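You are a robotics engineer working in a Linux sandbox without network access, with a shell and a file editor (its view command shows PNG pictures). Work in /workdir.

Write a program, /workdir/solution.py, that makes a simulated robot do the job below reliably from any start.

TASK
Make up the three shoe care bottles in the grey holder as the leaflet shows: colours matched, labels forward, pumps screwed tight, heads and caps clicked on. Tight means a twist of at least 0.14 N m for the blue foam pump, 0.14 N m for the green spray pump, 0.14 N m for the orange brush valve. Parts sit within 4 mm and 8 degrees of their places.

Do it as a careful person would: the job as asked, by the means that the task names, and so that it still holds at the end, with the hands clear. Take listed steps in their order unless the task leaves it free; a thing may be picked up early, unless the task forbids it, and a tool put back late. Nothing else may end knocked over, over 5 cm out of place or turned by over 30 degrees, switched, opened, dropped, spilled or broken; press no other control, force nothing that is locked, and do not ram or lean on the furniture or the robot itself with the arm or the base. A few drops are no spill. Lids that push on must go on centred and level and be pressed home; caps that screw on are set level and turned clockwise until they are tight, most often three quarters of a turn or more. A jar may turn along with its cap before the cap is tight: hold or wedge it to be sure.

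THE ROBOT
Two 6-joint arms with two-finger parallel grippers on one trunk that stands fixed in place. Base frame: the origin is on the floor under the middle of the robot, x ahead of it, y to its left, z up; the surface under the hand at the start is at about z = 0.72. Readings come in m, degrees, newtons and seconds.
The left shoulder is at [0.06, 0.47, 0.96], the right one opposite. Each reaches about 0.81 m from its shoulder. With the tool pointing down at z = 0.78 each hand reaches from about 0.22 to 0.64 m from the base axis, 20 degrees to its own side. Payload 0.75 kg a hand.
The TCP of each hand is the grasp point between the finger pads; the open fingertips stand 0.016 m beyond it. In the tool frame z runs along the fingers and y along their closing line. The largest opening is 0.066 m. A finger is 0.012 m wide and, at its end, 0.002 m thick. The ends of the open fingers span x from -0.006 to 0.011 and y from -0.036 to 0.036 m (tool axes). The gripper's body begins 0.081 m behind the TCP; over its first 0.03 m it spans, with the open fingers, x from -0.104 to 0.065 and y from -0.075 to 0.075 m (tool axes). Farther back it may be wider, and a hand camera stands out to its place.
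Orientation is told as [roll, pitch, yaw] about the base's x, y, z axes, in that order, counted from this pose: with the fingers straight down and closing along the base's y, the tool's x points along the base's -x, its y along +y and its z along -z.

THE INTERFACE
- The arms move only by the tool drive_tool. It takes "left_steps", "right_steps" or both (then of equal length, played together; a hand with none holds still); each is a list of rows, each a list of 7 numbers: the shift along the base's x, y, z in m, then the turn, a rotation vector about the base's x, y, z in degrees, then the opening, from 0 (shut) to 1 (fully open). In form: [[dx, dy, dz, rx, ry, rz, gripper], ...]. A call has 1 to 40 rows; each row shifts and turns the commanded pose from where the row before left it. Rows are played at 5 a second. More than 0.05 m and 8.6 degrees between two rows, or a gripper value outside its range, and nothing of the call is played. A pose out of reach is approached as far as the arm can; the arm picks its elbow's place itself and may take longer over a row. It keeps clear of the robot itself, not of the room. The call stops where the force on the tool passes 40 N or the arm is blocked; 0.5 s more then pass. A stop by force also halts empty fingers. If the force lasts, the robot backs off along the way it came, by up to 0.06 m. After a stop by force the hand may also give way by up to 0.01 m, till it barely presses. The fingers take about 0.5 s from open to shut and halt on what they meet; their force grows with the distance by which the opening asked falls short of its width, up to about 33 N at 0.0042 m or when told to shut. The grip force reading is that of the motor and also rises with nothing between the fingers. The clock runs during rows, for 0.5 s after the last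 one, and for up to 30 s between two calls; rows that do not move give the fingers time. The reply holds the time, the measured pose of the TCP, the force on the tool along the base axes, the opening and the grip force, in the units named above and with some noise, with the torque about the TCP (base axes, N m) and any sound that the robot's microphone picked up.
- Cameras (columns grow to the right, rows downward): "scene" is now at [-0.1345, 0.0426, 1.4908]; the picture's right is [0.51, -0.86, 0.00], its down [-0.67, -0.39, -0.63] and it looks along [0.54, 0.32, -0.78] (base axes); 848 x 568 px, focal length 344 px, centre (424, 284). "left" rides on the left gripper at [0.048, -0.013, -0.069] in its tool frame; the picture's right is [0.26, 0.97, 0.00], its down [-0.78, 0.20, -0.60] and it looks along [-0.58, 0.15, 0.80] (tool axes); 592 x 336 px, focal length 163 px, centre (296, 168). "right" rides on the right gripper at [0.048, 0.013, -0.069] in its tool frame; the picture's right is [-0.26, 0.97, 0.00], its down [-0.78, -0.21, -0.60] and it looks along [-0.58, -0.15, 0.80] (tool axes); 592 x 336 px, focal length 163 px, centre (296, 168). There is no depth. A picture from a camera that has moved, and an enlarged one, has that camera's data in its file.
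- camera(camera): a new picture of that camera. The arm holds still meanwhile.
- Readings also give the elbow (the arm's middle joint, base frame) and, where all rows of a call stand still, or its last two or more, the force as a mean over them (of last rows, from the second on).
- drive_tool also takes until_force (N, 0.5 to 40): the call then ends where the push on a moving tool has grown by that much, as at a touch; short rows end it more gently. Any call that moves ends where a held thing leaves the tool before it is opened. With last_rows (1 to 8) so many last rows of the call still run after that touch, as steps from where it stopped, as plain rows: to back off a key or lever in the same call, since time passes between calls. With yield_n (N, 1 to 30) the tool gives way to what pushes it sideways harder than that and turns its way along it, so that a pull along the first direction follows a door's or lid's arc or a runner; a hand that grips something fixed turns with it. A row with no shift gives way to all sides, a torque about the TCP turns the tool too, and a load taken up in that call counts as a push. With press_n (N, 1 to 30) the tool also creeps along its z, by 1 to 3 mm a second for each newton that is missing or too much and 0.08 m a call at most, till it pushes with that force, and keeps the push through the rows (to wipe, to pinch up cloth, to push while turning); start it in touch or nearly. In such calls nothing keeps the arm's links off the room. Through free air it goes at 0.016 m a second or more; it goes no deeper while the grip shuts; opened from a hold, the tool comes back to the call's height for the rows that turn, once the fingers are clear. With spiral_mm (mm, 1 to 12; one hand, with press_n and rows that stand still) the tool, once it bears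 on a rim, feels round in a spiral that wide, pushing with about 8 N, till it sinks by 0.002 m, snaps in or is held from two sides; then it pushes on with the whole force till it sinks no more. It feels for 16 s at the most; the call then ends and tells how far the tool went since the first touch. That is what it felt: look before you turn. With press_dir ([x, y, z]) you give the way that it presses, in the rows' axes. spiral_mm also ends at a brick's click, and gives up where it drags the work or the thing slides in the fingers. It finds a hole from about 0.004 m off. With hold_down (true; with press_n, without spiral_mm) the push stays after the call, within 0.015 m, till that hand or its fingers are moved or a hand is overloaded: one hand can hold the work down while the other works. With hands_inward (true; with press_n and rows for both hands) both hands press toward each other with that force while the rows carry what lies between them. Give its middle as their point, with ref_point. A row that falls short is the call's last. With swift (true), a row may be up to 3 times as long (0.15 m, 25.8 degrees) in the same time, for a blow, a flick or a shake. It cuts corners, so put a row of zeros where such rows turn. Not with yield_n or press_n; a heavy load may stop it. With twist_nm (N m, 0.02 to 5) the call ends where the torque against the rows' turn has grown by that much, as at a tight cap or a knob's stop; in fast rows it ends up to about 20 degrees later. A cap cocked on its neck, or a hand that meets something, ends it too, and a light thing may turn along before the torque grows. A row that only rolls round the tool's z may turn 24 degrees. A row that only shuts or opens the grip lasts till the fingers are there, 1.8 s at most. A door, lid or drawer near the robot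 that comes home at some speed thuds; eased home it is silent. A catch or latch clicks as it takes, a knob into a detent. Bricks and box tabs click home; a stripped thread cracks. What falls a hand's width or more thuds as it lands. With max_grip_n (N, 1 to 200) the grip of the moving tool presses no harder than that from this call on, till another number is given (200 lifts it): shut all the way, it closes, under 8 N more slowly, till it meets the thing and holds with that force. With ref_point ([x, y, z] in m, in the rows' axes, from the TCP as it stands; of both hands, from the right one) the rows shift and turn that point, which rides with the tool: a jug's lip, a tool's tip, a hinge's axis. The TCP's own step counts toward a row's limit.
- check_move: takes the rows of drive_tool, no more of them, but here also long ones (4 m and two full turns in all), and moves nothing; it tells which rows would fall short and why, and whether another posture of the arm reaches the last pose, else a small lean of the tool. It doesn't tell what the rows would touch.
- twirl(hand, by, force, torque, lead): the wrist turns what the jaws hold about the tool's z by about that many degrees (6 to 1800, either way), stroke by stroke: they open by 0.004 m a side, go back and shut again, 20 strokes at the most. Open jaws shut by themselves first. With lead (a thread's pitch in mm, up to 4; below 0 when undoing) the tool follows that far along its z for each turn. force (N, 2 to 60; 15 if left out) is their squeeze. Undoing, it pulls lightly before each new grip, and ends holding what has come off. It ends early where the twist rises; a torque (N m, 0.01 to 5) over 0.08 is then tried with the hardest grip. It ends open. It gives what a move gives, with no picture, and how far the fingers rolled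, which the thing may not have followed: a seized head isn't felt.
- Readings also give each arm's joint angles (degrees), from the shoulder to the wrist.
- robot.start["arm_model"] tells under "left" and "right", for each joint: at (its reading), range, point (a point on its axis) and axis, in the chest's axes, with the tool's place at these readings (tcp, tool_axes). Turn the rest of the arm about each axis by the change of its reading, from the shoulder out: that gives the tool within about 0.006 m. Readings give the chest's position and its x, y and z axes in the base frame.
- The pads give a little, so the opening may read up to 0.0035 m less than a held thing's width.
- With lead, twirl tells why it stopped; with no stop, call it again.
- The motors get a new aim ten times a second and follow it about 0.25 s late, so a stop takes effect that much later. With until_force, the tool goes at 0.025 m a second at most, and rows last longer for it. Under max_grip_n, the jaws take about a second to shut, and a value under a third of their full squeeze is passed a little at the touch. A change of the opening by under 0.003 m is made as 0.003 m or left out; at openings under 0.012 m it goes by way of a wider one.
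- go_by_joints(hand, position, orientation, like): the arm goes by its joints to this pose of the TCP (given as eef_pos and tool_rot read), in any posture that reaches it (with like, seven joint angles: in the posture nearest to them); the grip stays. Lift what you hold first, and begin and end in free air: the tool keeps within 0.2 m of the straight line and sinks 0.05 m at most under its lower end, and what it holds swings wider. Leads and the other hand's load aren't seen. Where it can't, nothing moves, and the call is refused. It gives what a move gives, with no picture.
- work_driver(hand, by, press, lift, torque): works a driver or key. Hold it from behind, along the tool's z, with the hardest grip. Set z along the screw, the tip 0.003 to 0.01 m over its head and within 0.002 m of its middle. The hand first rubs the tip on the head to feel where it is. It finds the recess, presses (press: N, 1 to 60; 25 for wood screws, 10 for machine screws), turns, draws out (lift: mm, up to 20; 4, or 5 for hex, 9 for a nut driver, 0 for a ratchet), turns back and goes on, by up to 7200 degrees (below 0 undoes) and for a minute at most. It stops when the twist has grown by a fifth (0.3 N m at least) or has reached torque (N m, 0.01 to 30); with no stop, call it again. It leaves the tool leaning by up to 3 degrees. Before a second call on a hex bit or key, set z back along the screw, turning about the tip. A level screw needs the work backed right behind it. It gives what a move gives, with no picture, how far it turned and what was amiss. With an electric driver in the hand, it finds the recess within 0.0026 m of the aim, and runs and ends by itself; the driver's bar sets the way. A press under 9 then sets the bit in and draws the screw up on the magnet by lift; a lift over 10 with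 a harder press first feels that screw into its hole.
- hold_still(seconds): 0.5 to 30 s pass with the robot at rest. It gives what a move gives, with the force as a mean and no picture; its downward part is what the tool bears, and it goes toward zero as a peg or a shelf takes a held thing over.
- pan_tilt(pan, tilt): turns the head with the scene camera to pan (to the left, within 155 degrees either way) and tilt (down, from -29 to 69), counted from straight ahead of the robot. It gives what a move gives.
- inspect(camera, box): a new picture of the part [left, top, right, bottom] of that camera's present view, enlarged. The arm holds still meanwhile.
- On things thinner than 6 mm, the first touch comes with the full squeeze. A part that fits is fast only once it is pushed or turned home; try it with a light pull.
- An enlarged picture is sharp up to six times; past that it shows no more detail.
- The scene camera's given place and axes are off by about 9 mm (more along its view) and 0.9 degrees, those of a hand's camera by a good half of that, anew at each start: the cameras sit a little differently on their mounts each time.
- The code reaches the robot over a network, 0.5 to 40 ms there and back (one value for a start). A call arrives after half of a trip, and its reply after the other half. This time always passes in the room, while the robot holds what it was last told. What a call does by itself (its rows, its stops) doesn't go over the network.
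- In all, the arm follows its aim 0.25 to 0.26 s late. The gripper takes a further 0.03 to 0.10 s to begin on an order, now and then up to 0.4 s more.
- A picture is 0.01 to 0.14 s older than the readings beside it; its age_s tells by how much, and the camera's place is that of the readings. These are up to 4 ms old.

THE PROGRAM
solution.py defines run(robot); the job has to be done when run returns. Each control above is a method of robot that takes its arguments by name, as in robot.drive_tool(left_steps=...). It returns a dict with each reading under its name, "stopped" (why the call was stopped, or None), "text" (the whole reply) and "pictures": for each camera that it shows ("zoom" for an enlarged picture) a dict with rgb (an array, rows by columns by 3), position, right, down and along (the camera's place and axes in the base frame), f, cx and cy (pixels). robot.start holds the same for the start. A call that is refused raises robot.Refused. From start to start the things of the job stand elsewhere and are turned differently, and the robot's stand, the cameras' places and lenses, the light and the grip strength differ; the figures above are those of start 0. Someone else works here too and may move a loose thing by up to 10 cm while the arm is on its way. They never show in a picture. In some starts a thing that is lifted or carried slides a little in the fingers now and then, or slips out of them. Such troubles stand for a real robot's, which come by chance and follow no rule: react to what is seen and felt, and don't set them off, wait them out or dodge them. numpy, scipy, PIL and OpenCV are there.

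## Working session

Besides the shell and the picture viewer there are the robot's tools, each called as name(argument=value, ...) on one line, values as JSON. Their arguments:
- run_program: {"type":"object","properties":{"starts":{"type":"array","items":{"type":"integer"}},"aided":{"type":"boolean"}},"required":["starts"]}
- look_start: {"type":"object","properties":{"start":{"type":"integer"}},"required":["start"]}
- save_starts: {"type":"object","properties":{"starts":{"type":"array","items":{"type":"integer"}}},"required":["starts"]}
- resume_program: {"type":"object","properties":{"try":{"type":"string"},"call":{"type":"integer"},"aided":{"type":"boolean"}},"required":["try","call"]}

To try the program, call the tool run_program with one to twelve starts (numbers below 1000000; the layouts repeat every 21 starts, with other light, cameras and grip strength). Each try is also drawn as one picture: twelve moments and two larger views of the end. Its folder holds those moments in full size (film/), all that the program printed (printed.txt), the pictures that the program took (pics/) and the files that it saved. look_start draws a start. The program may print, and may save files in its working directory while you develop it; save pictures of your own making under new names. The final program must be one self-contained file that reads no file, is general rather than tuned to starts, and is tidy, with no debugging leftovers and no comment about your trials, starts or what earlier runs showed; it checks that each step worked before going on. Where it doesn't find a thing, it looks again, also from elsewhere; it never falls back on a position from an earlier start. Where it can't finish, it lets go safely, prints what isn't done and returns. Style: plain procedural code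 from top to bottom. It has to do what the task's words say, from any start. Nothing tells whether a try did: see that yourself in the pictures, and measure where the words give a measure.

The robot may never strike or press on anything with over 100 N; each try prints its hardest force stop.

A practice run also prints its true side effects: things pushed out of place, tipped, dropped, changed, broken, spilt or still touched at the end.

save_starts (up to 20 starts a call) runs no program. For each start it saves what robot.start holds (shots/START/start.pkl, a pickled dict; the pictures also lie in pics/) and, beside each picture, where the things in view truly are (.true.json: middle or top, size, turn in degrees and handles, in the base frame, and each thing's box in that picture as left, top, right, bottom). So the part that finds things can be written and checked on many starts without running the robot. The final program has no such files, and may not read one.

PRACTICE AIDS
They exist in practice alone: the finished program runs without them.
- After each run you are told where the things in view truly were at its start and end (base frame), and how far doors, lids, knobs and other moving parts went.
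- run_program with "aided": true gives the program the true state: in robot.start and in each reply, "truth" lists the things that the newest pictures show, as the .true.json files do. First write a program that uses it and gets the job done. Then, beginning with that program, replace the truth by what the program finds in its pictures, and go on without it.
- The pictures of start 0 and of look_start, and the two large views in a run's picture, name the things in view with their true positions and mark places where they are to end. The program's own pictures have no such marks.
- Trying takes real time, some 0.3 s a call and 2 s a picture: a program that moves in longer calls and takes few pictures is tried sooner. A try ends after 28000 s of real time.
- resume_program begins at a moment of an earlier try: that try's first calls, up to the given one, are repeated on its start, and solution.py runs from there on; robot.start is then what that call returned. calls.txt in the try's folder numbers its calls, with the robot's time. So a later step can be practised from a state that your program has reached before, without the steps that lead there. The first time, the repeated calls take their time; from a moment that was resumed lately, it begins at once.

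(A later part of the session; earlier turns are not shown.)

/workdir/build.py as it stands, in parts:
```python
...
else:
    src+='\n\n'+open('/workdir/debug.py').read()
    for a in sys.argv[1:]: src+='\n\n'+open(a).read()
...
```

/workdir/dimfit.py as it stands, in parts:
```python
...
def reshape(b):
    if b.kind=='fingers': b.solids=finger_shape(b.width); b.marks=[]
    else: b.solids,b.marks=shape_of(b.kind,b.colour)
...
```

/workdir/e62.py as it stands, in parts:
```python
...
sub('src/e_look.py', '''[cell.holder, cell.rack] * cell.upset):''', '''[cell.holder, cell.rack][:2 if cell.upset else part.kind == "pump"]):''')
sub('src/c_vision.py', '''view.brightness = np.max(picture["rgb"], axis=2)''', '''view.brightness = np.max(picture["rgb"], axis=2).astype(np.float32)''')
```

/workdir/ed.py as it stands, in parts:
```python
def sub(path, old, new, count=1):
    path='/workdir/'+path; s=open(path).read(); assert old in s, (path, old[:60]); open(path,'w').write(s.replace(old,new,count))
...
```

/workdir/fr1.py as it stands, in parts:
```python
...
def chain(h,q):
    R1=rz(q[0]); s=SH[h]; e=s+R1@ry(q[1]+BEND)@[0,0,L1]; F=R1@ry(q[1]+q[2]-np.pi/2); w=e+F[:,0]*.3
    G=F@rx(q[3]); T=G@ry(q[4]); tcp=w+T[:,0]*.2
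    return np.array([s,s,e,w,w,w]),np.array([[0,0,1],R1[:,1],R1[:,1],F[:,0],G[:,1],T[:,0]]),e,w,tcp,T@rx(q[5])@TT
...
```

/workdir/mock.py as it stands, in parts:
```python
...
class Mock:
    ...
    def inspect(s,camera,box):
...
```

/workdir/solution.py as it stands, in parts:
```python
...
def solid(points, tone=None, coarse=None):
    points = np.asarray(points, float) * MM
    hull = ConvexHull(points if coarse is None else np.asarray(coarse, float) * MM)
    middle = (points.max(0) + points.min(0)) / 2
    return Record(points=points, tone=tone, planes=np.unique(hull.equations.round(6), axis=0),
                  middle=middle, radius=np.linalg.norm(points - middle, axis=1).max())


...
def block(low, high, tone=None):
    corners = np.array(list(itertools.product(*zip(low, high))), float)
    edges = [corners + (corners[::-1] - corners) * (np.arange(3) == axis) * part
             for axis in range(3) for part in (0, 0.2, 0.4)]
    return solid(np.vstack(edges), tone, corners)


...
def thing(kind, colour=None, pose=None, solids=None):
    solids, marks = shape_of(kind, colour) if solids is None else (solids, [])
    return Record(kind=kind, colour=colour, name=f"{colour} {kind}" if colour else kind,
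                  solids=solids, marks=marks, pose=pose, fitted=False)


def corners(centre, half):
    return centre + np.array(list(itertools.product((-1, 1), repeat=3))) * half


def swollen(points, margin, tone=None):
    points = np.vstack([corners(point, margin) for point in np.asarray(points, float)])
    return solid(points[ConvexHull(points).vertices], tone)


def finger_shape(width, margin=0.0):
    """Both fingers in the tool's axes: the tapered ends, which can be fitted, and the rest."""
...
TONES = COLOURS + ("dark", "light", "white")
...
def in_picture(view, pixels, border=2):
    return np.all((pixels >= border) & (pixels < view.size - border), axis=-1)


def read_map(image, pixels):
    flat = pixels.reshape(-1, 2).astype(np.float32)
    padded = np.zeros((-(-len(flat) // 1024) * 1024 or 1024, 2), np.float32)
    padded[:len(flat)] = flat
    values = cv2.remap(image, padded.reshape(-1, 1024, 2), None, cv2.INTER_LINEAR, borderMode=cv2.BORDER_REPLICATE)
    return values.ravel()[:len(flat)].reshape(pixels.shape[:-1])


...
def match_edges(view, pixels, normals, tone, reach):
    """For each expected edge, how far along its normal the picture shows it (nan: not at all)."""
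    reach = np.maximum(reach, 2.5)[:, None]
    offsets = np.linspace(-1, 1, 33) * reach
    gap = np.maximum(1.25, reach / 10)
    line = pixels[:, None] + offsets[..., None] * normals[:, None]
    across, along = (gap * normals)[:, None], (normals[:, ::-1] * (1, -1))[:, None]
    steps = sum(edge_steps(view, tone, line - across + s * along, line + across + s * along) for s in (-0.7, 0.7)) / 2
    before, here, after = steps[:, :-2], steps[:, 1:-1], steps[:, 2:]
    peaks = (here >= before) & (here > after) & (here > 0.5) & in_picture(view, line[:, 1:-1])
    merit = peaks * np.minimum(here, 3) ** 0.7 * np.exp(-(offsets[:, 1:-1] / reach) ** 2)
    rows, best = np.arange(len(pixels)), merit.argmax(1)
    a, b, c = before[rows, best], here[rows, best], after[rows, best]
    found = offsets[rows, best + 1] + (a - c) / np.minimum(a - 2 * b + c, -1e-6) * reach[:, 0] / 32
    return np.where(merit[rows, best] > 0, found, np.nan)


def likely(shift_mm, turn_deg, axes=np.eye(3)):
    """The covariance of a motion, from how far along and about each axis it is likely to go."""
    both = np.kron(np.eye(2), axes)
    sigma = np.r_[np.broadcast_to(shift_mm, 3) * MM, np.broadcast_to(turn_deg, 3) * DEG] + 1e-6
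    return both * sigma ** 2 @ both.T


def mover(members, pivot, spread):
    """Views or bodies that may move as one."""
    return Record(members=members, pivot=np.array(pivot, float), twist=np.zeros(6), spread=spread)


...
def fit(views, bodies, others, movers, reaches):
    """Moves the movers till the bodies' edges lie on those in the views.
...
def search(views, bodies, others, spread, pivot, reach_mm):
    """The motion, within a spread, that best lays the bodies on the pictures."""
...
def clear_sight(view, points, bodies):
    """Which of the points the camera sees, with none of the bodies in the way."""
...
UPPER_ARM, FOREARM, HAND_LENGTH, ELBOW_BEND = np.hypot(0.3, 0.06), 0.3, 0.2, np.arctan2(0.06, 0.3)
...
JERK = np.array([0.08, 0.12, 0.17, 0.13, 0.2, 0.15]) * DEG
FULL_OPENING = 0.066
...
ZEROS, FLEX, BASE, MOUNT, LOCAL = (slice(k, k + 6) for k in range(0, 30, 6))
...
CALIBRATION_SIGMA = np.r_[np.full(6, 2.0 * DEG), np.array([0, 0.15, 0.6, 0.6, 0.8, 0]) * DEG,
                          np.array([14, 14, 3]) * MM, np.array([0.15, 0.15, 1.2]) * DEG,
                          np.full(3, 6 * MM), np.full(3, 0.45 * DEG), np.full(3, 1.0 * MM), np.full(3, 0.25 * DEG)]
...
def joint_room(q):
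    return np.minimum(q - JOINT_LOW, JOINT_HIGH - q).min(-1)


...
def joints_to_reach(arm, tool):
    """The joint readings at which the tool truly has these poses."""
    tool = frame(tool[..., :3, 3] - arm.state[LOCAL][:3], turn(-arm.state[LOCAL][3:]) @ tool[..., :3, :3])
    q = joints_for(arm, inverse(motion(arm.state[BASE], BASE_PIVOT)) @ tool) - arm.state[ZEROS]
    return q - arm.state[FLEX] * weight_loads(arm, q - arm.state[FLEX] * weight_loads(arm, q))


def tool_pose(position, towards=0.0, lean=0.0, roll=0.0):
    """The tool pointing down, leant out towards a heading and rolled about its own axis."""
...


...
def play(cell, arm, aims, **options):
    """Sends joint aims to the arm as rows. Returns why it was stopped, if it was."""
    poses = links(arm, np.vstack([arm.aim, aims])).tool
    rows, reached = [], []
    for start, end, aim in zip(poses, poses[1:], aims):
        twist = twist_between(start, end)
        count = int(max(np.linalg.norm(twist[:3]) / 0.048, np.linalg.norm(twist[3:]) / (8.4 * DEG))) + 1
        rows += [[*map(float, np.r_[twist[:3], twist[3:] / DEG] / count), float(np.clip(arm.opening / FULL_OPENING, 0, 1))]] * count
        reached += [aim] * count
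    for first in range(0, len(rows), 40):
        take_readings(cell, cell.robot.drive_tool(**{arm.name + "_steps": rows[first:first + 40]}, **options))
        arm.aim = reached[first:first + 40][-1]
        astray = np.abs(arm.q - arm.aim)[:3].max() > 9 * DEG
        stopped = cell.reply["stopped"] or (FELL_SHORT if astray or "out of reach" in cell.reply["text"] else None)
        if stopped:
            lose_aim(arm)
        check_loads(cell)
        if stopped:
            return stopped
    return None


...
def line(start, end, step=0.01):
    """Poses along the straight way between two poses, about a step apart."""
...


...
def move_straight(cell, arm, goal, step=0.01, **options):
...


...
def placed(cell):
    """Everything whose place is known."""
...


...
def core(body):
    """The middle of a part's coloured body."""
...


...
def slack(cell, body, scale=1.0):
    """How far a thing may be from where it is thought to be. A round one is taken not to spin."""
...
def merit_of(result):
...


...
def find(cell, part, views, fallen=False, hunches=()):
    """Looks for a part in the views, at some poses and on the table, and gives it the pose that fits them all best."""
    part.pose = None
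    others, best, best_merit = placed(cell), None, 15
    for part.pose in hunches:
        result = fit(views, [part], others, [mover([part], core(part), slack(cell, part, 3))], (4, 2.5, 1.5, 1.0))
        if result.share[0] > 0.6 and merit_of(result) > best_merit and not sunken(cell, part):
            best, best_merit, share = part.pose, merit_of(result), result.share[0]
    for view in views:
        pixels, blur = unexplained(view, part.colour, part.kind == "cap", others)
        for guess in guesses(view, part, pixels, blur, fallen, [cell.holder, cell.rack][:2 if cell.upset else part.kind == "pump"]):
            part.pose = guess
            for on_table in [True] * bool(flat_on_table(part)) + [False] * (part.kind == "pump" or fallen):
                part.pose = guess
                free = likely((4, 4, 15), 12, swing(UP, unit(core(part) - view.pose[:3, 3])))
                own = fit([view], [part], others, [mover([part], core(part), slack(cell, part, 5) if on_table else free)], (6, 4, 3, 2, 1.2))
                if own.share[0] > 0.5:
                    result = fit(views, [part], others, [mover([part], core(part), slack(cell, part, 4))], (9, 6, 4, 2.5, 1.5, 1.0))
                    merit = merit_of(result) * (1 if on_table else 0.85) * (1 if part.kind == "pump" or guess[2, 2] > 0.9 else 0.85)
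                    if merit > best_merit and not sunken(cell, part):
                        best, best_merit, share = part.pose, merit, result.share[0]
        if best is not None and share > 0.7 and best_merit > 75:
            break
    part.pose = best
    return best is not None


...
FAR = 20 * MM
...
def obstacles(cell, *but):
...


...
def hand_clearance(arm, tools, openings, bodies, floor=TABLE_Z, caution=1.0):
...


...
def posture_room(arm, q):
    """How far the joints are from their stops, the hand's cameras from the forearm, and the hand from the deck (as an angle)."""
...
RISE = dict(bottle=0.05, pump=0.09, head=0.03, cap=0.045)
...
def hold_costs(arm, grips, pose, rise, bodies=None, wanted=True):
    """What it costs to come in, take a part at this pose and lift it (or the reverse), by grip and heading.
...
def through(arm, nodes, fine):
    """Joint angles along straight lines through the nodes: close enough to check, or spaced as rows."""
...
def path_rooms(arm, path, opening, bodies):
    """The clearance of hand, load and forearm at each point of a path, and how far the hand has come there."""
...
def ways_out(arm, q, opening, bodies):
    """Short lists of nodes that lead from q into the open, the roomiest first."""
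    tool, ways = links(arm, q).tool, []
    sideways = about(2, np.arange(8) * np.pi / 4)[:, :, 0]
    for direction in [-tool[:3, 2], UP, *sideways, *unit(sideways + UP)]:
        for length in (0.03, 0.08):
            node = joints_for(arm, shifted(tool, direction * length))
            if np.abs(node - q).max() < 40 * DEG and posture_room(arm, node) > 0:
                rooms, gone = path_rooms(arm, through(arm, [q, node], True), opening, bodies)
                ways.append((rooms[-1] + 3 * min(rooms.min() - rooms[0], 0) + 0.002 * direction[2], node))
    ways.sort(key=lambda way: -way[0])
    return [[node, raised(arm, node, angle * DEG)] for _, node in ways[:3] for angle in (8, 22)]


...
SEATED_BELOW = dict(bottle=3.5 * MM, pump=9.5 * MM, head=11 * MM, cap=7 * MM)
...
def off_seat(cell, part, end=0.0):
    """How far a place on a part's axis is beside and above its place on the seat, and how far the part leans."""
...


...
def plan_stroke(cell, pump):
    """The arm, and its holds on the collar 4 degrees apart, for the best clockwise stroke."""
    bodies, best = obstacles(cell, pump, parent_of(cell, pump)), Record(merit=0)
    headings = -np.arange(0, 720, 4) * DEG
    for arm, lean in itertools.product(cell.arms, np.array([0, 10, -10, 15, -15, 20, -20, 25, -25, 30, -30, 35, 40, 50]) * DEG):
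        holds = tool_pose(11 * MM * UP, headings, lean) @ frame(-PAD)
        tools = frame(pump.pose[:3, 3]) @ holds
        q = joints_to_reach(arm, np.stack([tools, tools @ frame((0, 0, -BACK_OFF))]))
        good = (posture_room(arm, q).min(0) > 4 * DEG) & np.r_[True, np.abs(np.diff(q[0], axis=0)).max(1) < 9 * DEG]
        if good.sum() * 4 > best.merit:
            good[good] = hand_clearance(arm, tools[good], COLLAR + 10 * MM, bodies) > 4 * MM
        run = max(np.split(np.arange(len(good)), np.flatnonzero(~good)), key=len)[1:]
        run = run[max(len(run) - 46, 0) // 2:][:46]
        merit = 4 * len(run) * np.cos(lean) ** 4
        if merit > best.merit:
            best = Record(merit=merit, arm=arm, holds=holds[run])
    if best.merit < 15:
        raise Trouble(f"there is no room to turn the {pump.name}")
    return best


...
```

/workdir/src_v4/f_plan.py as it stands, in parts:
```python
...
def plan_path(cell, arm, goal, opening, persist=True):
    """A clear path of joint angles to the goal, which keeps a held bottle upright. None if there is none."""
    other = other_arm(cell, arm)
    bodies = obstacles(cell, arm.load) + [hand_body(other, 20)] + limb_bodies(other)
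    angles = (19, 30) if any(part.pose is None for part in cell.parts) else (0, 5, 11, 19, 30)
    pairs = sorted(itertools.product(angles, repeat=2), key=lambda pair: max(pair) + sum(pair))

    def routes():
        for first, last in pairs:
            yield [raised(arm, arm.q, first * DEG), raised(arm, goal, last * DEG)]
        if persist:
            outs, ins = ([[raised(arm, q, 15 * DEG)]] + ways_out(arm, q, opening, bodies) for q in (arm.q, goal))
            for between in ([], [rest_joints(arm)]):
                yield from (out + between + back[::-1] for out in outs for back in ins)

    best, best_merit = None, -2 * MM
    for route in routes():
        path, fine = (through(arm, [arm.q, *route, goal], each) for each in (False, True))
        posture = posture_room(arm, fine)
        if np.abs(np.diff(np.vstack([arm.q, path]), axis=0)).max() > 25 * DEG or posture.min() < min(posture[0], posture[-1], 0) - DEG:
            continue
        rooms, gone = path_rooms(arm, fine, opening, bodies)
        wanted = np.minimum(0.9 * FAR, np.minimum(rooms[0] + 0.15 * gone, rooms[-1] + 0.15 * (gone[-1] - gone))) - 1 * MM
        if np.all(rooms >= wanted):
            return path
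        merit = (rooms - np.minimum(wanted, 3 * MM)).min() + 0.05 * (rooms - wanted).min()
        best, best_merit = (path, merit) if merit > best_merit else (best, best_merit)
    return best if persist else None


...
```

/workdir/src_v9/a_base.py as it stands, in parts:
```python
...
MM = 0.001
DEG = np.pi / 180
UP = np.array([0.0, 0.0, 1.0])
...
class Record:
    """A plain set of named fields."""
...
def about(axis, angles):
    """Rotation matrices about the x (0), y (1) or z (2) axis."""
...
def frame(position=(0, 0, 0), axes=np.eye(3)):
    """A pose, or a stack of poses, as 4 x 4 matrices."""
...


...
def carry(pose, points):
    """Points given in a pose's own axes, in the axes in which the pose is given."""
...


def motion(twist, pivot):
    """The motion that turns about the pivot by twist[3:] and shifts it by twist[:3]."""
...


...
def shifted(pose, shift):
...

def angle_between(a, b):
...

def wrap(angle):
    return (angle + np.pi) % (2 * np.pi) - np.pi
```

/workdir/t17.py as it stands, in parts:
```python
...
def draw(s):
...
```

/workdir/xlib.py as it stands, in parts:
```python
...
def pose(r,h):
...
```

```bash
cd /workdir; grep -l "hardest press" runs/02[89]_start*/log.txt runs/03*_start*/log.txt; grep -n -m1 -B6 "hardest press" runs/029_start41/log.txt | cut -c1-260; awk 'length > 125 {print FILENAME": "FNR": "$0}' src/*.py | grep -v "#DBG"
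```

```text
runs/029_start41/log.txt
167-FIT 20 l[0.1 -0.8 0.1 0.1 0 0.1] r[-1.7 0.2 1 -0.2 -0.3 -0.3] s[-0.1 0.1 -0 -0 -0 0] R:90/90 bP:238/382 gP:440/461 oP:154/227 bH:125/141 V r294/442 l190/210 s563/649 gP[1.2 -0.5 -2.1 0.2 0.2 0.5]
168-  #97  261.0 r 13 [422.5 -453.2 761.6] w0.0 g 22.4 F [-2 1.2 5.2] T [-0.82 -0.28 -0.31]  stopped in row 5 (right hand): the force on the tool passed its limit at 48 N (the readings are from after the stop); the commanded pose is now the measured one
169-      err [-0.04 -10 5.62 -1.66 -1.59 2.39] way [-1 1 -1 1 1 -1] [4 -6.3 46.4]
170-put down [2.6 -4.6 40.8] 5.1
171-  #98  262.3 r  4 [422 -453 761] w0.0 g 22.8 F [1.8 -1.8 -0.2] T [0.01 0.05 0.01]  
172-  #99  263.9 r  4 [421.8 -453.3 760.7] w22.1 g 0.1 F [0.8 0.3 -0.6] T [0.03 0.02 0.03]  
173:  #100  266.7 r 11 [405.6 -471.1 779.6] w22.1 g 0.2 F [2.5 -0.7 -1.9] T [0 0 -0.04]  stopped in row 8 (right hand): the arm was blocked (forearm on something outside); the commanded pose is now the measured one the right forearm leant on something, up to 5
src/b_shapes.py: 92:     sections = [(16.5, -1.75, 8.2, 1.5), (-19.5, -14.7, 15, 18.1), (-33, -20.5, 21, 24.5), (-45, -26, 28, 27), (-70, -20, 20, 27)]
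src/b_shapes.py: 105:     far_camera = [(x, y, z) for x, z in ((-103, -94), (-111, -117), (-74, -134), (-39, -130), (-39, -112)) for y in (-22, 22)]
src/b_shapes.py: 109:     return finger_shape(width, margin) + [swollen(points, margin) for points in (rail, motor, far_camera, near_camera, wrist)]
src/d_arms.py: 59:                   axes=np.stack([waist[..., 2], waist[..., 1], waist[..., 1], forearm[..., 0], rolled[..., 1], hand[..., 0]], -2))
src/d_arms.py: 148:         rows += [[*map(float, np.r_[twist[:3], twist[3:] / DEG] / count), float(np.clip(arm.opening / FULL_OPENING, 0, 1))]] * count
src/d_arms.py: 198:     ways = np.where(np.abs(path - start).max(0) > 2 * DEG, np.trunc(1.01 * lead / band), np.trunc((arm.q - start) / (0.2 * DEG)).clip(-1, 1))
src/d_arms.py: 205:     """Takes the misses of some joints into the aim, whose error is a shift along the base's axes and a turn about the tool's."""
src/d_arms.py: 245:             options.append((np.sum((miss - rates @ step) ** 2) + 0.5 * np.sum((rates * JERK * used) ** 2) + 2e-3 * step @ step, step))
src/e_look.py: 43:         picture = cell.robot.inspect(camera=name, box=[int(v) for v in np.r_[centre - half, centre + half]])["pictures"]["zoom"]
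src/e_look.py: 141:     for scale, slide in [(0, 0), (3, 0), (8, 0)] + [(5, 13), (5, 26), (5, 39)] * (held and body.kind == "bottle") + [(20, 0)] * held:
src/e_look.py: 166:     bodies = [b for b in placed(cell) if any(in_picture(v, project(v, carry(b.pose, hull_points(b)))[0]).any() for v in views)]
src/e_look.py: 177:             hand = hands[arm] = mover(own + riders, (arm.tool @ true_mount(arm))[:3, 3], rates @ arm.spread @ rates.T + likely(0.05, 0.02))
src/e_look.py: 211:     fingers, spread = [thing("fingers", pose=frame(), solids=finger_shape(FULL_OPENING))], np.diag(CALIBRATION_SIGMA[MOUNT] ** 2)
src/e_look.py: 293:         for guess in guesses(view, part, pixels, blur, fallen, [cell.holder, cell.rack][:2 if cell.upset else part.kind == "pump"]):
src/e_look.py: 298:                 own = fit([view], [part], others, [mover([part], core(part), slack(cell, part, 5) if on_table else free)], (6, 4, 3, 2, 1.2))
src/e_look.py: 300:                     result = fit(views, [part], others, [mover([part], core(part), slack(cell, part, 4))], (9, 6, 4, 2.5, 1.5, 1.0))
src/e_look.py: 301:                     merit = merit_of(result) * (1 if on_table else 0.85) * (1 if part.kind == "pump" or guess[2, 2] > 0.9 else 0.85)
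src/e_look.py: 322:         rack.pose = motion(search([view], [rack], [], likely((12, 12, 0), (0, 0, 2)), core(rack), 7.0), core(rack)) @ rack.pose
src/e_look.py: 371:         if slant > 0.42 and slant * view.f * MM > 0.7 * np.linalg.norm(sight) and clear_sight(view, rings.reshape(-1, 3), bodies).all():
src/e_look.py: 374:             bristles = len(part.solids) > 1 and np.mean(read_map(view.maps[TONES.index(part.colour)], pixels[1:]) < 0.15) > 0.12
src/f_plan.py: 52:     return Record(points=points, slide=slide, outermost=outermost, margins=np.interp(points[:, 2], (-0.15, -0.07, 0.016), (4 * MM, 2.5 * MM, 0.3 * MM)))
src/f_plan.py: 97:     """How far the joints are from their stops, the hand's cameras from the forearm, and the hand from the deck (as an angle)."""
src/f_plan.py: 102:     return np.minimum.reduce([joint_room(q), angle_between(cameras, -chain.axes[..., 3:4, :]).min(-1) - 22 * DEG, off_deck * DEG / (2 * MM)])
src/f_plan.py: 234:     axes = about(2, np.arange(0, 360, 30 if tilt % 180 else 15 if part.kind == "bottle" else 360) * DEG) @ about(1, tilt * DEG)
src/f_plan.py: 238:     inner, outer = (clearance(spots[:, None] + disc * (radius, radius, 1), bodies, floor=0)[:, None] for radius in (0.027, 0.04))
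src/f_plan.py: 315:     toll = forfeit + 0.6 * spread[1] ** 2 + 0.25 * (spread[3] ** 2 + spread[4] ** 2) + 0.2 * (spread[6] ** 2 + spread[7] ** 2)
src/f_plan.py: 354:             young = np.clip(young + cell.random.normal(size=young.shape) * scale * (1, 1, 0.17, 1, 1, 0.13, 1, 1, 1, 0.3), 0, 1)
src/f_plan.py: 386:             totals = hold_costs(arm, Record(holds=tools, width=np.full(len(some), arm.width), cost=costs[some]), frame(), 0.03, bodies)
src/f_plan.py: 462:     """The part to move next and its plan, if any: parts that the bottles would hem in first, then the leaflet's steps in order."""
src/f_plan.py: 508:     return joints_to_reach(arm, frame(carry(tools, (0, 0, -HAND_LENGTH)), tilts @ tools[:, :3, :3]) @ frame((0, 0, HAND_LENGTH)))
src/f_plan.py: 540:     if np.abs(np.diff(np.vstack([arm.q, path]), axis=0)).max() > 25 * DEG or posture.min() < min(posture[0], posture[-1], 0) - DEG:
src/f_plan.py: 544:     return 0.0 if np.all(rooms >= wanted) else (rooms - np.minimum(wanted, 3 * MM)).min() + 0.05 * (rooms - wanted).min() - 20 * MM
src/g_move.py: 39:         places = points[cell.random.integers(len(points), size=count)] * (1, 1, 0) + draw((-0.2, -0.2, 0.87), (0.15, 0.2, 0.95), (count, 3))
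src/g_move.py: 49:         order = order[(posture_room(arm, q[order]) > 6 * DEG) & (hand_clearance(arm, tools[order], FULL_OPENING, bodies, 0.825) > 0.9 * FAR)]
src/g_move.py: 72:     poses = [tool_pose((0.33, y, 0.97), -0.3 * arm.side, 0.1), tool_pose((0.38, y - 0.06 * arm.side, 0.93), -0.9 * arm.side, 0.4),
src/g_move.py: 73:              tool_pose((0.3, y, 0.93), 0.3 * arm.side, 0.2), tool_pose((0.36, y + 0.08 * arm.side, 0.95), -0.6 * arm.side, 0.3)]
src/g_move.py: 101:             unseen = unseen[~clear_sight(view, unseen, obstacles(cell)) | (np.linalg.norm(unseen - view.pose[:3, 3], axis=1) > (0.35 if view.arm else 2))]
src/g_move.py: 188:     cell.holder.walls += [block((-36, low, 0), (36, high, 39)) for low, high in ((-115, -97), (-53, -22), (22, 53), (97, 115))]
src/h_handle.py: 6:     """Joint angles at which the idle hand's camera sees the points from the side, clear of the working hand at these poses."""
src/h_handle.py: 252:     return Record(beside=np.hypot(*miss[:2]), above=miss[2], lean=angle_between(local[:3, 2], UP), turn=heading(local[:3, 0]))
src/h_handle.py: 260:     part.seated = forward and max(off.beside / (3 * MM), off.lean / (6 * DEG)) < leeway and abs(off.above) < SEATED_BELOW[part.kind]
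src/h_handle.py: 324:     for arm, lean in itertools.product(cell.arms, np.array([0, 10, -10, 15, -15, 20, -20, 25, -25, 30, -30, 35, 40, 50]) * DEG):
src/h_handle.py: 418:         move_straight(cell, arm, shifted(arm.tool, max(RISE[part.kind] - off_seat(cell, part).above, 0.005) * UP), free=False)
```

```bash
cd /workdir; sed -n 118,178p runs/029_start41/log.txt | grep -vE "^\s+(err|settled)" | cut -c1-330
```

```text
PINCH green pump -4.0 -4.0
PLAN green pump right cost 4.1 relay pinch w 4.4 lean 22 12 t 178.0
  #68  208.4 r 51 [460.7 -170.5 933.1] w23.4 g 0.1 F [-3.4 -2.5 -0.4] T [-0.01 0.05 -0.01]  
  #69  211.1 r 51 [478.6 -181.1 807.2] w23.4 g 0.1 F [0.5 0.7 0.5] T [0.03 0.03 -0.04]  
FIT 15 r[0.2 1.1 0.1 0.1 0 0]  Ho:44/71 R:42/43 gP:9/10 gH:38/38 gC:70/70 oC:60/60 V r263/292 gP[-0.4 0.1 0 -0 -0 -1.7]
room -0.7 -1.6 opening 23.4
  #71  213.7 r  9 [465.5 -162.2 766] w23.4 g 0.2 F [0.3 1.3 -0.7] T [0.01 0.01 0]  
FIT 16 r[-0.2 0.3 -0.3 0 0 0]  Ho:61/83 R:33/47 gP:5/5 gH:36/36 gC:70/70 oC:47/47 V r252/288 gP[-0.1 0.4 -0 -0 -0 -1.1]
room -0.7 -2.5 opening 23.4
  #73  215.2 r  4 [462.1 -163 764] w23.4 g 0.0 F [0.6 -0.2 -0.4] T [0.03 -0.02 -0.02]  
  #74  216.5 r  4 [463.2 -161.8 767.1] w23.4 g 0.1 F [1.6 1.7 -0.4] T [-0.03 0.04 0.02]  
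  #75  219.1 r  7 [458.4 -156.7 749.3] w23.4 g 0.0 F [-2.4 -1.3 1.1] T [-0.02 -0.05 -0.06] {'until_force': 22} 
  #76  220.5 r  4 [458.7 -156.4 749.3] w24.0 g 1.9 F [-1.3 -2.3 1.4] T [-0.07 0.1 0.13]  
  #77  221.8 r  4 [459.2 -156.4 749.2] w23.7 g 0.6 F [0.9 -1.4 1.7] T [-0.01 0.09 0.12]  
  #78  223.1 r  4 [459.1 -156.5 749.1] w23.7 g 0.2 F [0.4 -1.4 -2] T [-0.07 -0.02 0.03]  
  #79  224.4 r  4 [459.1 -156.5 749.1] w23.4 g 0.0 F [0.6 -1.2 -0.8] T [-0.05 0.02 -0.02]  
  #80  225.8 r  4 [459.1 -156.5 749.1] w23.4 g 0.0 F [0.1 -1.1 -1.3] T [-0.06 -0.07 0.03]  
  #81  227.1 r  4 [459 -156.5 749.2] w23.4 g 0.1 F [-0.4 -1.1 -1.5] T [-0.06 -0.04 0]  
at grip [1 -3.1 -0.5 0.2 -0 -0.2]
  #82  228.6 r  4 [458.7 -156.3 749.5] w0.0 g 22.8 F [-1.6 -1.1 -0.7] T [0.02 -0.03 0.04] {'max_grip_n': 200} 
  #83  231.3 r 11 [474.7 -183.9 805.3] w0.0 g 22.9 F [-0.3 -0.4 -1.2] T [0.01 -0.01 -0.04]  
FIT 17 r[-0.1 -0.2 0.2 -0 0 0] s[0 0.1 0 0 -0 -0] Ho:392/433 R:156/164 bP:8/11 gP:70/342 bH:35/42 gH:66/75 oH:10/10 gC:91/91 oC:60/60 V r205/331 s683/897 bP[0.1 -0.3 0 -0 -0 -1.3] gP[-1 -0.3 0.3 -1.3 0.1 -0.4]
  refit green pump -202 0.20 [0 0 0 0 0 0] -201 0.21 [0.2 -9.3 2 -3.5 0.3 0.1] 254 0.94 [2.5 -26 1.4 -38.1 3 11.7]
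in hand [-21.4 -8.8 -6.7 5.2 -41.2 -7.5] 0.9411764705882353 342.0
  #86  243.7 r 55 [381.7 -411.7 825.5] w0.0 g 22.4 F [-0.4 -0.1 0.1] T [-0.01 0.05 0.03]  
  #87  247.2 r 55 [420.8 -451.6 747.3] w0.0 g 22.8 F [1.8 -1.4 -0.5] T [0.01 0.03 0.07]  
watch 214 [0.66 -103 40 0.53] [0.66 -90 32 0.43] own 117
  #88  254.5 l 32 [490 -69.5 1014.8] w65.9 g 0.0 F [-0.8 0.4 -0.3] T [-0.03 -0.02 0.02]  
FIT 18 l[-0.2 -0.1 -0.1 0 -0 -0] r[1.8 -0.6 -0 -0.1 -0.1 0]  Ho:146/169 R:60/61 bP:8/9 gP:12/31 bH:5/7 gH:13/18 oH:7/7 gC:38/38 oC:19/19 V l308/359
FIT 19 l[0.4 0.1 -0.2 0 0 0.1] r[-1.3 -0.8 -0.6 0.6 0.5 0.6] s[0 0.1 0 -0 0 -0] R:145/145 bP:278/401 gP:110/435 oP:147/180 bH:127/147 V r220/388 l104/234 s483/686 bP[0 0 0 0 -0 1.2] gP[1.1 -1.9 -2.8 0.2 0.1 -0.9]
  refit green pump -215 0.25 [0 0 0 0 0 0] 214 0.74 [-0.9 0.5 -7.4 -12.3 -6.8 0.5] 227 0.74 [-2.4 1.4 -5.2 -14 -7.9 -0.2] 177 0.73 [-0.9 0.6 -7.3 -12.7 -7.1 0.4]
  #93  258.4 r  8 [424 -451.5 755.2] w0.0 g 22.5 F [-0.2 0.5 7] T [-0.86 -0.34 -0.23]  stopped in row 4 (right hand): the force on the tool passed its limit at 57 N (the readings are from after the stop); the commanded pose is now the measured one
FIT 20 l[0.1 -0.8 0.1 0.1 0 0.1] r[-1.7 0.2 1 -0.2 -0.3 -0.3] s[-0.1 0.1 -0 -0 -0 0] R:90/90 bP:238/382 gP:440/461 oP:154/227 bH:125/141 V r294/442 l190/210 s563/649 gP[1.2 -0.5 -2.1 0.2 0.2 0.5]
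  #97  261.0 r 13 [422.5 -453.2 761.6] w0.0 g 22.4 F [-2 1.2 5.2] T [-0.82 -0.28 -0.31]  stopped in row 5 (right hand): the force on the tool passed its limit at 48 N (the readings are from after the stop); the commanded pose is now the measured one
put down [2.6 -4.6 40.8] 5.1
  #98  262.3 r  4 [422 -453 761] w0.0 g 22.8 F [1.8 -1.8 -0.2] T [0.01 0.05 0.01]  
  #99  263.9 r  4 [421.8 -453.3 760.7] w22.1 g 0.1 F [0.8 0.3 -0.6] T [0.03 0.02 0.03]  
  #100  266.7 r 11 [405.6 -471.1 779.6] w22.1 g 0.2 F [2.5 -0.7 -1.9] T [0 0 -0.04]  stopped in row 8 (right hand): the arm was blocked (forearm on something outside); the commanded pose is now the measured one the right forearm leant on something, up to 50 N hardest press of base, trunk or arm so far: 50 N
FIT 21 l[0.3 0.3 -0.2 -0.1 0 -0] r[-0.5 0.6 0.9 -0.1 0.1 -0.3] s[-0.1 -0.1 -0.1 0 -0 0] R:170/170 bP:324/391 gP:289/411 oP:232/289 bH:100/130 V r261/337 l211/317 s643/737 gP[2.2 -5.8 -0 0 0 4.5]
  #104  274.3 l 32 [291 499 1028.7] w65.9 g 0.0 F [1.3 0.2 -1] T [-0.02 -0.03 0.03]   hardest press of base, trunk or arm so far: 50 N
  #105  283.6 r 49 [229.4 -500.2 1063.2] w22.1 g 0.1 F [0.6 -0.2 0.8] T [0 -0.01 0.03]   hardest press of base, trunk or arm so far: 50 N
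```

```bash
cd /workdir; python3 build.py final >/dev/null; cp solution.py /tmp/before.py; cat > p2.py <<'E'
from ed import *
B, C, D, E_, F, G, H = ('src/' + n + '.py' for n in ('b_shapes', 'c_vision', 'd_arms', 'e_look', 'f_plan', 'g_move', 'h_handle'))
sub('src/a_base.py', '''

def wrap(angle):
    return (angle + np.pi) % (2 * np.pi) - np.pi
''', '')
sub(B, '''    corners = np.array(list(itertools.product(*zip(low, high))), float)
    edges = [corners + (corners[::-1] - corners) * (np.arange(3) == axis) * part
             for axis in range(3) for part in (0, 0.2, 0.4)]
    return solid(np.vstack(edges), tone, corners)
''', '''    tips = np.array(list(itertools.product(*zip(low, high))), float)
    edges = [tips + (tips[::-1] - tips) * (np.arange(3) == axis) * part for axis in range(3) for part in (0, 0.2, 0.4)]
    return solid(np.vstack(edges), tone, tips)
''')
sub(B, '''(-33, -20.5, 21, 24.5), (-45''', '''(-33, -20.5, 21, 24.5),
                (-45''')
sub(B, '''(-39, -112)) for y in (-22, 22)]''', '''(-39, -112))
                  for y in (-22, 22)]''')
sub(B, '''    return finger_shape(width, margin) + [swollen(points, margin) for points in (rail, motor, far_camera, near_camera, wrist)]''',
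'''    rest = [swollen(points, margin) for points in (rail, motor, far_camera, near_camera, wrist)]
    return finger_shape(width, margin) + rest''')
sub(C, '''    line = pixels[:, None] + offsets''', '''    spots = pixels[:, None] + offsets''')
sub(C, '''line - across + s * along, line + across + s * along''', '''spots - across + s * along, spots + across + s * along''')
sub(C, '''in_picture(view, line[:, 1:-1])''', '''in_picture(view, spots[:, 1:-1])''')
sub(D, '''forearm[..., 0], rolled[..., 1], hand[..., 0]], -2))''', '''forearm[..., 0],
                                 rolled[..., 1], hand[..., 0]], -2))''')
sub(D, '''    rows, reached = [], []
''', '''    rows, reached, grip = [], [], float(np.clip(arm.opening / FULL_OPENING, 0, 1))
''')
sub(D, ''' / count), float(np.clip(arm.opening / FULL_OPENING, 0, 1))]] * count''', ''' / count), grip]] * count''')
sub(D, '''np.trunc(1.01 * lead / band), np.trunc(''', '''np.trunc(1.01 * lead / band),
                    np.trunc(''')
sub(D, '''"""Takes the misses of some joints into the aim, whose error is a shift along the base's axes and a turn about the tool's."""''',
'''"""Takes the misses of some joints into the aim.

    Its error is a shift along the base's axes and a turn about the tool's.
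    """''')
sub(D, '''            options.append((np.sum((miss - rates @ step) ** 2) + 0.5 * np.sum((rates * JERK * used) ** 2) + 2e-3 * step @ step, step))
''', '''            cost = np.sum((miss - rates @ step) ** 2) + 0.5 * np.sum((rates * JERK * used) ** 2) + 2e-3 * step @ step
            options.append((cost, step))
''')
sub(E_, '''        picture = cell.robot.inspect(camera=name, box=[int(v) for v in np.r_[centre - half, centre + half]])["pictures"]["zoom"]
''', '''        box = [int(v) for v in np.r_[centre - half, centre + half]]
        picture = cell.robot.inspect(camera=name, box=box)["pictures"]["zoom"]
''')
sub(E_, '''    for scale, slide in [(0, 0), (3, 0), (8, 0)] + [(5, 13), (5, 26), (5, 39)] * (held and body.kind == "bottle") + [(20, 0)] * held:
''', '''    slid = [(5, 13), (5, 26), (5, 39)] * (held and body.kind == "bottle")
    for scale, slide in [(0, 0), (3, 0), (8, 0)] + slid + [(20, 0)] * held:
''')
sub(E_, '''    bodies = [b for b in placed(cell) if any(''', '''    bodies = [b for b in placed(cell)
              if any(''')
sub(E_, '''[:3, 3], rates @ arm.spread @ rates.T + likely(0.05, 0.02))''', '''[:3, 3],
                                      rates @ arm.spread @ rates.T + likely(0.05, 0.02))''')
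sub(E_, '''    fingers, spread = [thing("fingers", pose=frame(), solids=finger_shape(FULL_OPENING))], np.diag(CALIBRATION_SIGMA[MOUNT] ** 2)
''', '''    fingers = [thing("fingers", pose=frame(), solids=finger_shape(FULL_OPENING))]
    spread = np.diag(CALIBRATION_SIGMA[MOUNT] ** 2)
''')
sub(E_, '''    others, best, best_merit = placed(cell), None, 15
''', '''    others, best, best_merit = placed(cell), None, 15
    perches = [cell.holder, cell.rack][:2 if cell.upset else part.kind == "pump"]
''')
sub(E_, '''fallen, [cell.holder, cell.rack][:2 if cell.upset else part.kind == "pump"]):''', '''fallen, perches):''')
sub(E_, '''                own = fit([view], [part], others, [mover([part], core(part), slack(cell, part, 5) if on_table else free)], (6, 4, 3, 2, 1.2))
''', '''                moved = mover([part], core(part), slack(cell, part, 5) if on_table else free)
                own = fit([view], [part], others, [moved], (6, 4, 3, 2, 1.2))
''')
sub(E_, '''                    result = fit(views, [part], others, [mover([part], core(part), slack(cell, part, 4))], (9, 6, 4, 2.5, 1.5, 1.0))
                    merit = merit_of(result) * (1 if on_table else 0.85) * (1 if part.kind == "pump" or guess[2, 2] > 0.9 else 0.85)
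''', '''                    moved = mover([part], core(part), slack(cell, part, 4))
                    result = fit(views, [part], others, [moved], (9, 6, 4, 2.5, 1.5, 1.0))
                    usual = part.kind == "pump" or guess[2, 2] > 0.9
                    merit = merit_of(result) * (1 if on_table else 0.85) * (1 if usual else 0.85)
''')
sub(E_, '''        rack.pose = motion(search([view], [rack], [], likely((12, 12, 0), (0, 0, 2)), core(rack), 7.0), core(rack)) @ rack.pose
''', '''        twist = search([view], [rack], [], likely((12, 12, 0), (0, 0, 2)), core(rack), 7.0)
        rack.pose = motion(twist, core(rack)) @ rack.pose
''')
sub(E_, '''        if slant > 0.42 and slant * view.f * MM > 0.7 * np.linalg.norm(sight) and clear_sight(view, rings.reshape(-1, 3), bodies).all():
''', '''        plain = slant > 0.42 and slant * view.f * MM > 0.7 * np.linalg.norm(sight)
        if plain and clear_sight(view, rings.reshape(-1, 3), bodies).all():
''')
sub(E_, '''            bristles = len(part.solids) > 1 and np.mean(read_map(view.maps[TONES.index(part.colour)], pixels[1:]) < 0.15) > 0.12
''', '''            strength = read_map(view.maps[TONES.index(part.colour)], pixels[1:])
            bristles = len(part.solids) > 1 and np.mean(strength < 0.15) > 0.12
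''')
sub(F, '''    return Record(points=points, slide=slide, outermost=outermost, margins=np.interp(points[:, 2], (-0.15, -0.07, 0.016), (4 * MM, 2.5 * MM, 0.3 * MM)))
''', '''    margins = np.interp(points[:, 2], (-0.15, -0.07, 0.016), (4 * MM, 2.5 * MM, 0.3 * MM))
    return Record(points=points, slide=slide, outermost=outermost, margins=margins)
''')
sub(F, '''"""How far the joints are from their stops, the hand's cameras from the forearm, and the hand from the deck (as an angle)."""''',
'''"""As an angle, how far the joints are from their stops, the cameras from the forearm, and the hand from the deck."""''')
sub(F, '''    return np.minimum.reduce([joint_room(q), angle_between(cameras, -chain.axes[..., 3:4, :]).min(-1) - 22 * DEG, off_deck * DEG / (2 * MM)])
''', '''    off_forearm = angle_between(cameras, -chain.axes[..., 3:4, :]).min(-1) - 22 * DEG
    return np.minimum.reduce([joint_room(q), off_forearm, off_deck * DEG / (2 * MM)])
''')
sub(F, '''    axes = about(2, np.arange(0, 360, 30 if tilt % 180 else 15 if part.kind == "bottle" else 360) * DEG) @ about(1, tilt * DEG)
''', '''    turns = np.arange(0, 360, 30 if tilt % 180 else 15 if part.kind == "bottle" else 360)
    axes = about(2, turns * DEG) @ about(1, tilt * DEG)
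''')
sub(F, '''floor=0)[:, None] for radius in (0.027, 0.04))''', '''floor=0)[:, None]
                    for radius in (0.027, 0.04))''')
sub(F, '''    toll = forfeit + 0.6 * spread[1] ** 2 + 0.25 * (spread[3] ** 2 + spread[4] ** 2) + 0.2 * (spread[6] ** 2 + spread[7] ** 2)
''', '''    toll = forfeit + np.array([0, 0.6, 0, 0.25, 0.25, 0, 0.2, 0.2, 0, 0]) @ spread ** 2
''')
sub(F, '''            young = np.clip(young + cell.random.normal(size=young.shape) * scale * (1, 1, 0.17, 1, 1, 0.13, 1, 1, 1, 0.3), 0, 1)
''', '''            change = cell.random.normal(size=young.shape) * scale * (1, 1, 0.17, 1, 1, 0.13, 1, 1, 1, 0.3)
            young = np.clip(young + change, 0, 1)
''')
sub(F, '''            totals = hold_costs(arm, Record(holds=tools, width=np.full(len(some), arm.width), cost=costs[some]), frame(), 0.03, bodies)
''', '''            grips = Record(holds=tools, width=np.full(len(some), arm.width), cost=costs[some])
            totals = hold_costs(arm, grips, frame(), 0.03, bodies)
''')
sub(F, '''"""The part to move next and its plan, if any: parts that the bottles would hem in first, then the leaflet's steps in order."""''',
'''"""The part to move next and its plan, if any.

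    Parts that the bottles would hem in are moved aside first; then come the leaflet's steps in order.
    """''')
sub(F, '''    return joints_to_reach(arm, frame(carry(tools, (0, 0, -HAND_LENGTH)), tilts @ tools[:, :3, :3]) @ frame((0, 0, HAND_LENGTH)))
''', '''    wrists = frame(carry(tools, (0, 0, -HAND_LENGTH)), tilts @ tools[:, :3, :3])
    return joints_to_reach(arm, wrists @ frame((0, 0, HAND_LENGTH)))
''')
sub(F, '''    if np.abs(np.diff(np.vstack([arm.q, path]), axis=0)).max() > 25 * DEG or posture.min() < min(posture[0], posture[-1], 0) - DEG:
''', '''    jumps = np.abs(np.diff(np.vstack([arm.q, path]), axis=0)).max() > 25 * DEG
    if jumps or posture.min() < min(posture[0], posture[-1], 0) - DEG:
''')
sub(F, '''    return 0.0 if np.all(rooms >= wanted) else (rooms - np.minimum(wanted, 3 * MM)).min() + 0.05 * (rooms - wanted).min() - 20 * MM
''', '''    if np.all(rooms >= wanted):
        return 0.0
    return (rooms - np.minimum(wanted, 3 * MM)).min() + 0.05 * (rooms - wanted).min() - 20 * MM
''')
sub(F, '''                rooms, gone = path_rooms(arm, through(arm, [q, node], True), opening, bodies)
''', '''                rooms = path_rooms(arm, through(arm, [q, node], True), opening, bodies)[0]
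''')
sub(G, '''        places = points[cell.random.integers(len(points), size=count)] * (1, 1, 0) + draw((-0.2, -0.2, 0.87), (0.15, 0.2, 0.95), (count, 3))
''', '''        places = points[cell.random.integers(len(points), size=count)] * (1, 1, 0)
        places += draw((-0.2, -0.2, 0.87), (0.15, 0.2, 0.95), (count, 3))
''')
sub(G, '''        order = order[(posture_room(arm, q[order]) > 6 * DEG) & (hand_clearance(arm, tools[order], FULL_OPENING, bodies, 0.825) > 0.9 * FAR)]
''', '''        clear = hand_clearance(arm, tools[order], FULL_OPENING, bodies, 0.825) > 0.9 * FAR
        order = order[(posture_room(arm, q[order]) > 6 * DEG) & clear]
''')
sub(G, '''    poses = [tool_pose((0.33, y, 0.97), -0.3 * arm.side, 0.1), tool_pose((0.38, y - 0.06 * arm.side, 0.93), -0.9 * arm.side, 0.4),
             tool_pose((0.3, y, 0.93), 0.3 * arm.side, 0.2), tool_pose((0.36, y + 0.08 * arm.side, 0.95), -0.6 * arm.side, 0.3)]
''', '''    poses = [tool_pose((0.33, y, 0.97), -0.3 * arm.side, 0.1),
             tool_pose((0.38, y - 0.06 * arm.side, 0.93), -0.9 * arm.side, 0.4),
             tool_pose((0.3, y, 0.93), 0.3 * arm.side, 0.2),
             tool_pose((0.36, y + 0.08 * arm.side, 0.95), -0.6 * arm.side, 0.3)]
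''')
sub(G, '''            unseen = unseen[~clear_sight(view, unseen, obstacles(cell)) | (np.linalg.norm(unseen - view.pose[:3, 3], axis=1) > (0.35 if view.arm else 2))]
''', '''            too_far = np.linalg.norm(unseen - view.pose[:3, 3], axis=1) > (0.35 if view.arm else 2)
            unseen = unseen[~clear_sight(view, unseen, obstacles(cell)) | too_far]
''')
sub(G, '''(36, high, 39)) for low, high in''', '''(36, high, 39))
                          for low, high in''')
sub(H, '''"""Joint angles at which the idle hand's camera sees the points from the side, clear of the working hand at these poses."""''',
'''"""Joint angles at which the idle hand sees the points from the side, clear of the working hand at these poses."""''')
sub(H, '''above=miss[2], lean=angle_between''', '''above=miss[2],
                  lean=angle_between''')
sub(H, '''    part.seated = forward and max(off.beside / (3 * MM), off.lean / (6 * DEG)) < leeway and abs(off.above) < SEATED_BELOW[part.kind]
''', '''    centred = max(off.beside / (3 * MM), off.lean / (6 * DEG)) < leeway
    part.seated = forward and centred and abs(off.above) < SEATED_BELOW[part.kind]
''')
sub(H, '''    for arm, lean in itertools.product(cell.arms, np.array([0, 10, -10, 15, -15, 20, -20, 25, -25, 30, -30, 35, 40, 50]) * DEG):
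''', '''    leans = np.array([0, 10, -10, 15, -15, 20, -20, 25, -25, 30, -30, 35, 40, 50]) * DEG
    for arm, lean in itertools.product(cell.arms, leans):
''')
sub(H, '''        run = max(np.split(np.arange(len(good)), np.flatnonzero(~good)), key=len)[1:]
        run = run[max(len(run) - 46, 0) // 2:][:46]
        merit = 4 * len(run) * np.cos(lean) ** 4
''', '''        arc = max(np.split(np.arange(len(good)), np.flatnonzero(~good)), key=len)[1:]
        arc = arc[max(len(arc) - 46, 0) // 2:][:46]
        merit = 4 * len(arc) * np.cos(lean) ** 4
''')
sub(H, '''holds=holds[run])''', '''holds=holds[arc])''')
sub(H, '''        move_straight(cell, arm, shifted(arm.tool, max(RISE[part.kind] - off_seat(cell, part).above, 0.005) * UP), free=False)
''', '''        rise = max(RISE[part.kind] - off_seat(cell, part).above, 0.005)
        move_straight(cell, arm, shifted(arm.tool, rise * UP), free=False)
''')
open('debug.py', 'a').write('\ndef wrap(angle): return (angle + np.pi) % (2 * np.pi) - np.pi\n')
E
python3 p2.py && python3 build.py final && python3 chk.py; diff /tmp/before.py solution.py | grep -c "^[<>]"; tail -n 3 src/a_base.py; sed -n 1,30p mock.py | cut -c1-200; grep -n "exec\|argv" mock.py | cut -c1-200
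```

```text
2482 lines
unused top ['run']
attrs never read set()
long Counter({120: 28})
[]
159
def heading(direction):
    return np.arctan2(direction[..., 1], direction[..., 0])

"""Offline stand-in for the robot: my own kinematics, servo and a painter's renderer. Only for catching bugs."""
from dev import *
import copy
LY=pickle.load(open('/workdir/layouts.pkl','rb'))
START=pickle.load(open('/workdir/shots/0/start.pkl','rb'))
RGB=dict(blue=(45,85,175),green=(45,130,55),orange=(225,120,45),white=(240,240,235),dark=(45,45,48),light=(245,245,245))
PALE=dict(blue=(140,175,225),green=(135,195,140),orange=(240,180,125))
class Mock:
    class Refused(Exception): pass
    def __init__(s,lay,seed=0):
        s.r=r=np.random.default_rng(seed); H,ps=LY[lay]; s.t=0
        s.holder=thing('holder',pose=frame(H)); s.rack=thing('rack',pose=frame(H+(-.073,-.225,0))); s.bench=bench(s.holder)
        s.parts=[thing(k,c,ps[f'{c} {k}'].copy()) for k in ('bottle','pump','head','cap') for c in COLOURS]
        for p in s.parts: p.skin=skin(p.solids,4*MM); p.screw=0; p.on=False
        s.arms=[make_arm(START,'left',1),make_arm(START,'right',-1)]
        for a in s.arms:
            a.state=r.normal(size=30)*CALIBRATION_SIGMA*.6; a.state[BASE]=0; a.state[LOCAL]=0
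            a.q=joints_for(a,read_tool(START,a.name)); a.cmd=links(a,a.aim+r.normal(size=6)*.2*DEG).tool; a.width=FULL_OPENING; a.grip=0; a.skin=hand_skin(a.side); a.tz=0; place_hand(a)
        s.err=motion(r.normal(size=6)*np.r_[[5*MM]*3,[.5*DEG]*3],np.array([-.13,.04,1.49])); s.lens=lens_of(START['pictures']['scene']); s.hits={}
        s.start={**s.reply(),'pictures':START['pictures']}
    def reply(s,stopped=None,text=''):
        d=dict(time=s.t,stopped=stopped,text=text,pictures={},heard=text)
        for a in s.arms:
            T=links(a,a.q).tool; y,p,r=Rotation.from_matrix(T[:3,:3]@np.diag([-1,1,-1.])).as_euler('ZYX',degrees=True)
            d.update({a.name+'_eef_pos':T[:3,3].round(4),a.name+'_tool_rot':np.round([r,p,y],1),a.name+'_width':a.width,a.name+'_grasp_force':a.grip,a.name+'_ft_force':np.zeros(3),a.name+'_wrist_torqu
        return d
    def pan_tilt(s,pan,tilt):
        s.lens.pose=frame(s.lens.pose[:3,3],about(2,pan*DEG)@about(1,tilt*DEG)@np.array([[0,0,1.],[-1,0,0],[0,-1,0]])); return s.reply()
    def hold_still(s,seconds): s.t+=seconds; return s.reply()
    def camera(s,camera): return s.inspect(camera,None)
96:        if 'big' in sys.argv and not getattr(p,'bigged',0) and p.kind in('bottle','pump') and carry(p.pose,hull_points(p))[:,2].min()>TABLE_Z+.029:
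101:        if 'slip' not in sys.argv or p.pose[2,3]<.76 or s.r.uniform()>.004: return False
109:        if 'nudge' not in sys.argv or a.load or s.r.uniform()>.02: return
116:    os.makedirs('/workdir/v/m'+sys.argv[2],exist_ok=True); os.chdir('/workdir/v/m'+sys.argv[2])
117:    if sys.argv[1]!='-': exec(open('/workdir/'+sys.argv[1]).read())
118:    m=Mock(int(sys.argv[2])); t=time.time()
120:    finally: print('lay',sys.argv[2],'cpu %.0f'%(time.time()-t),'robot %.0f'%m.t,'hits',m.hits,'on',[short(p) for p in m.parts if p.on])
```

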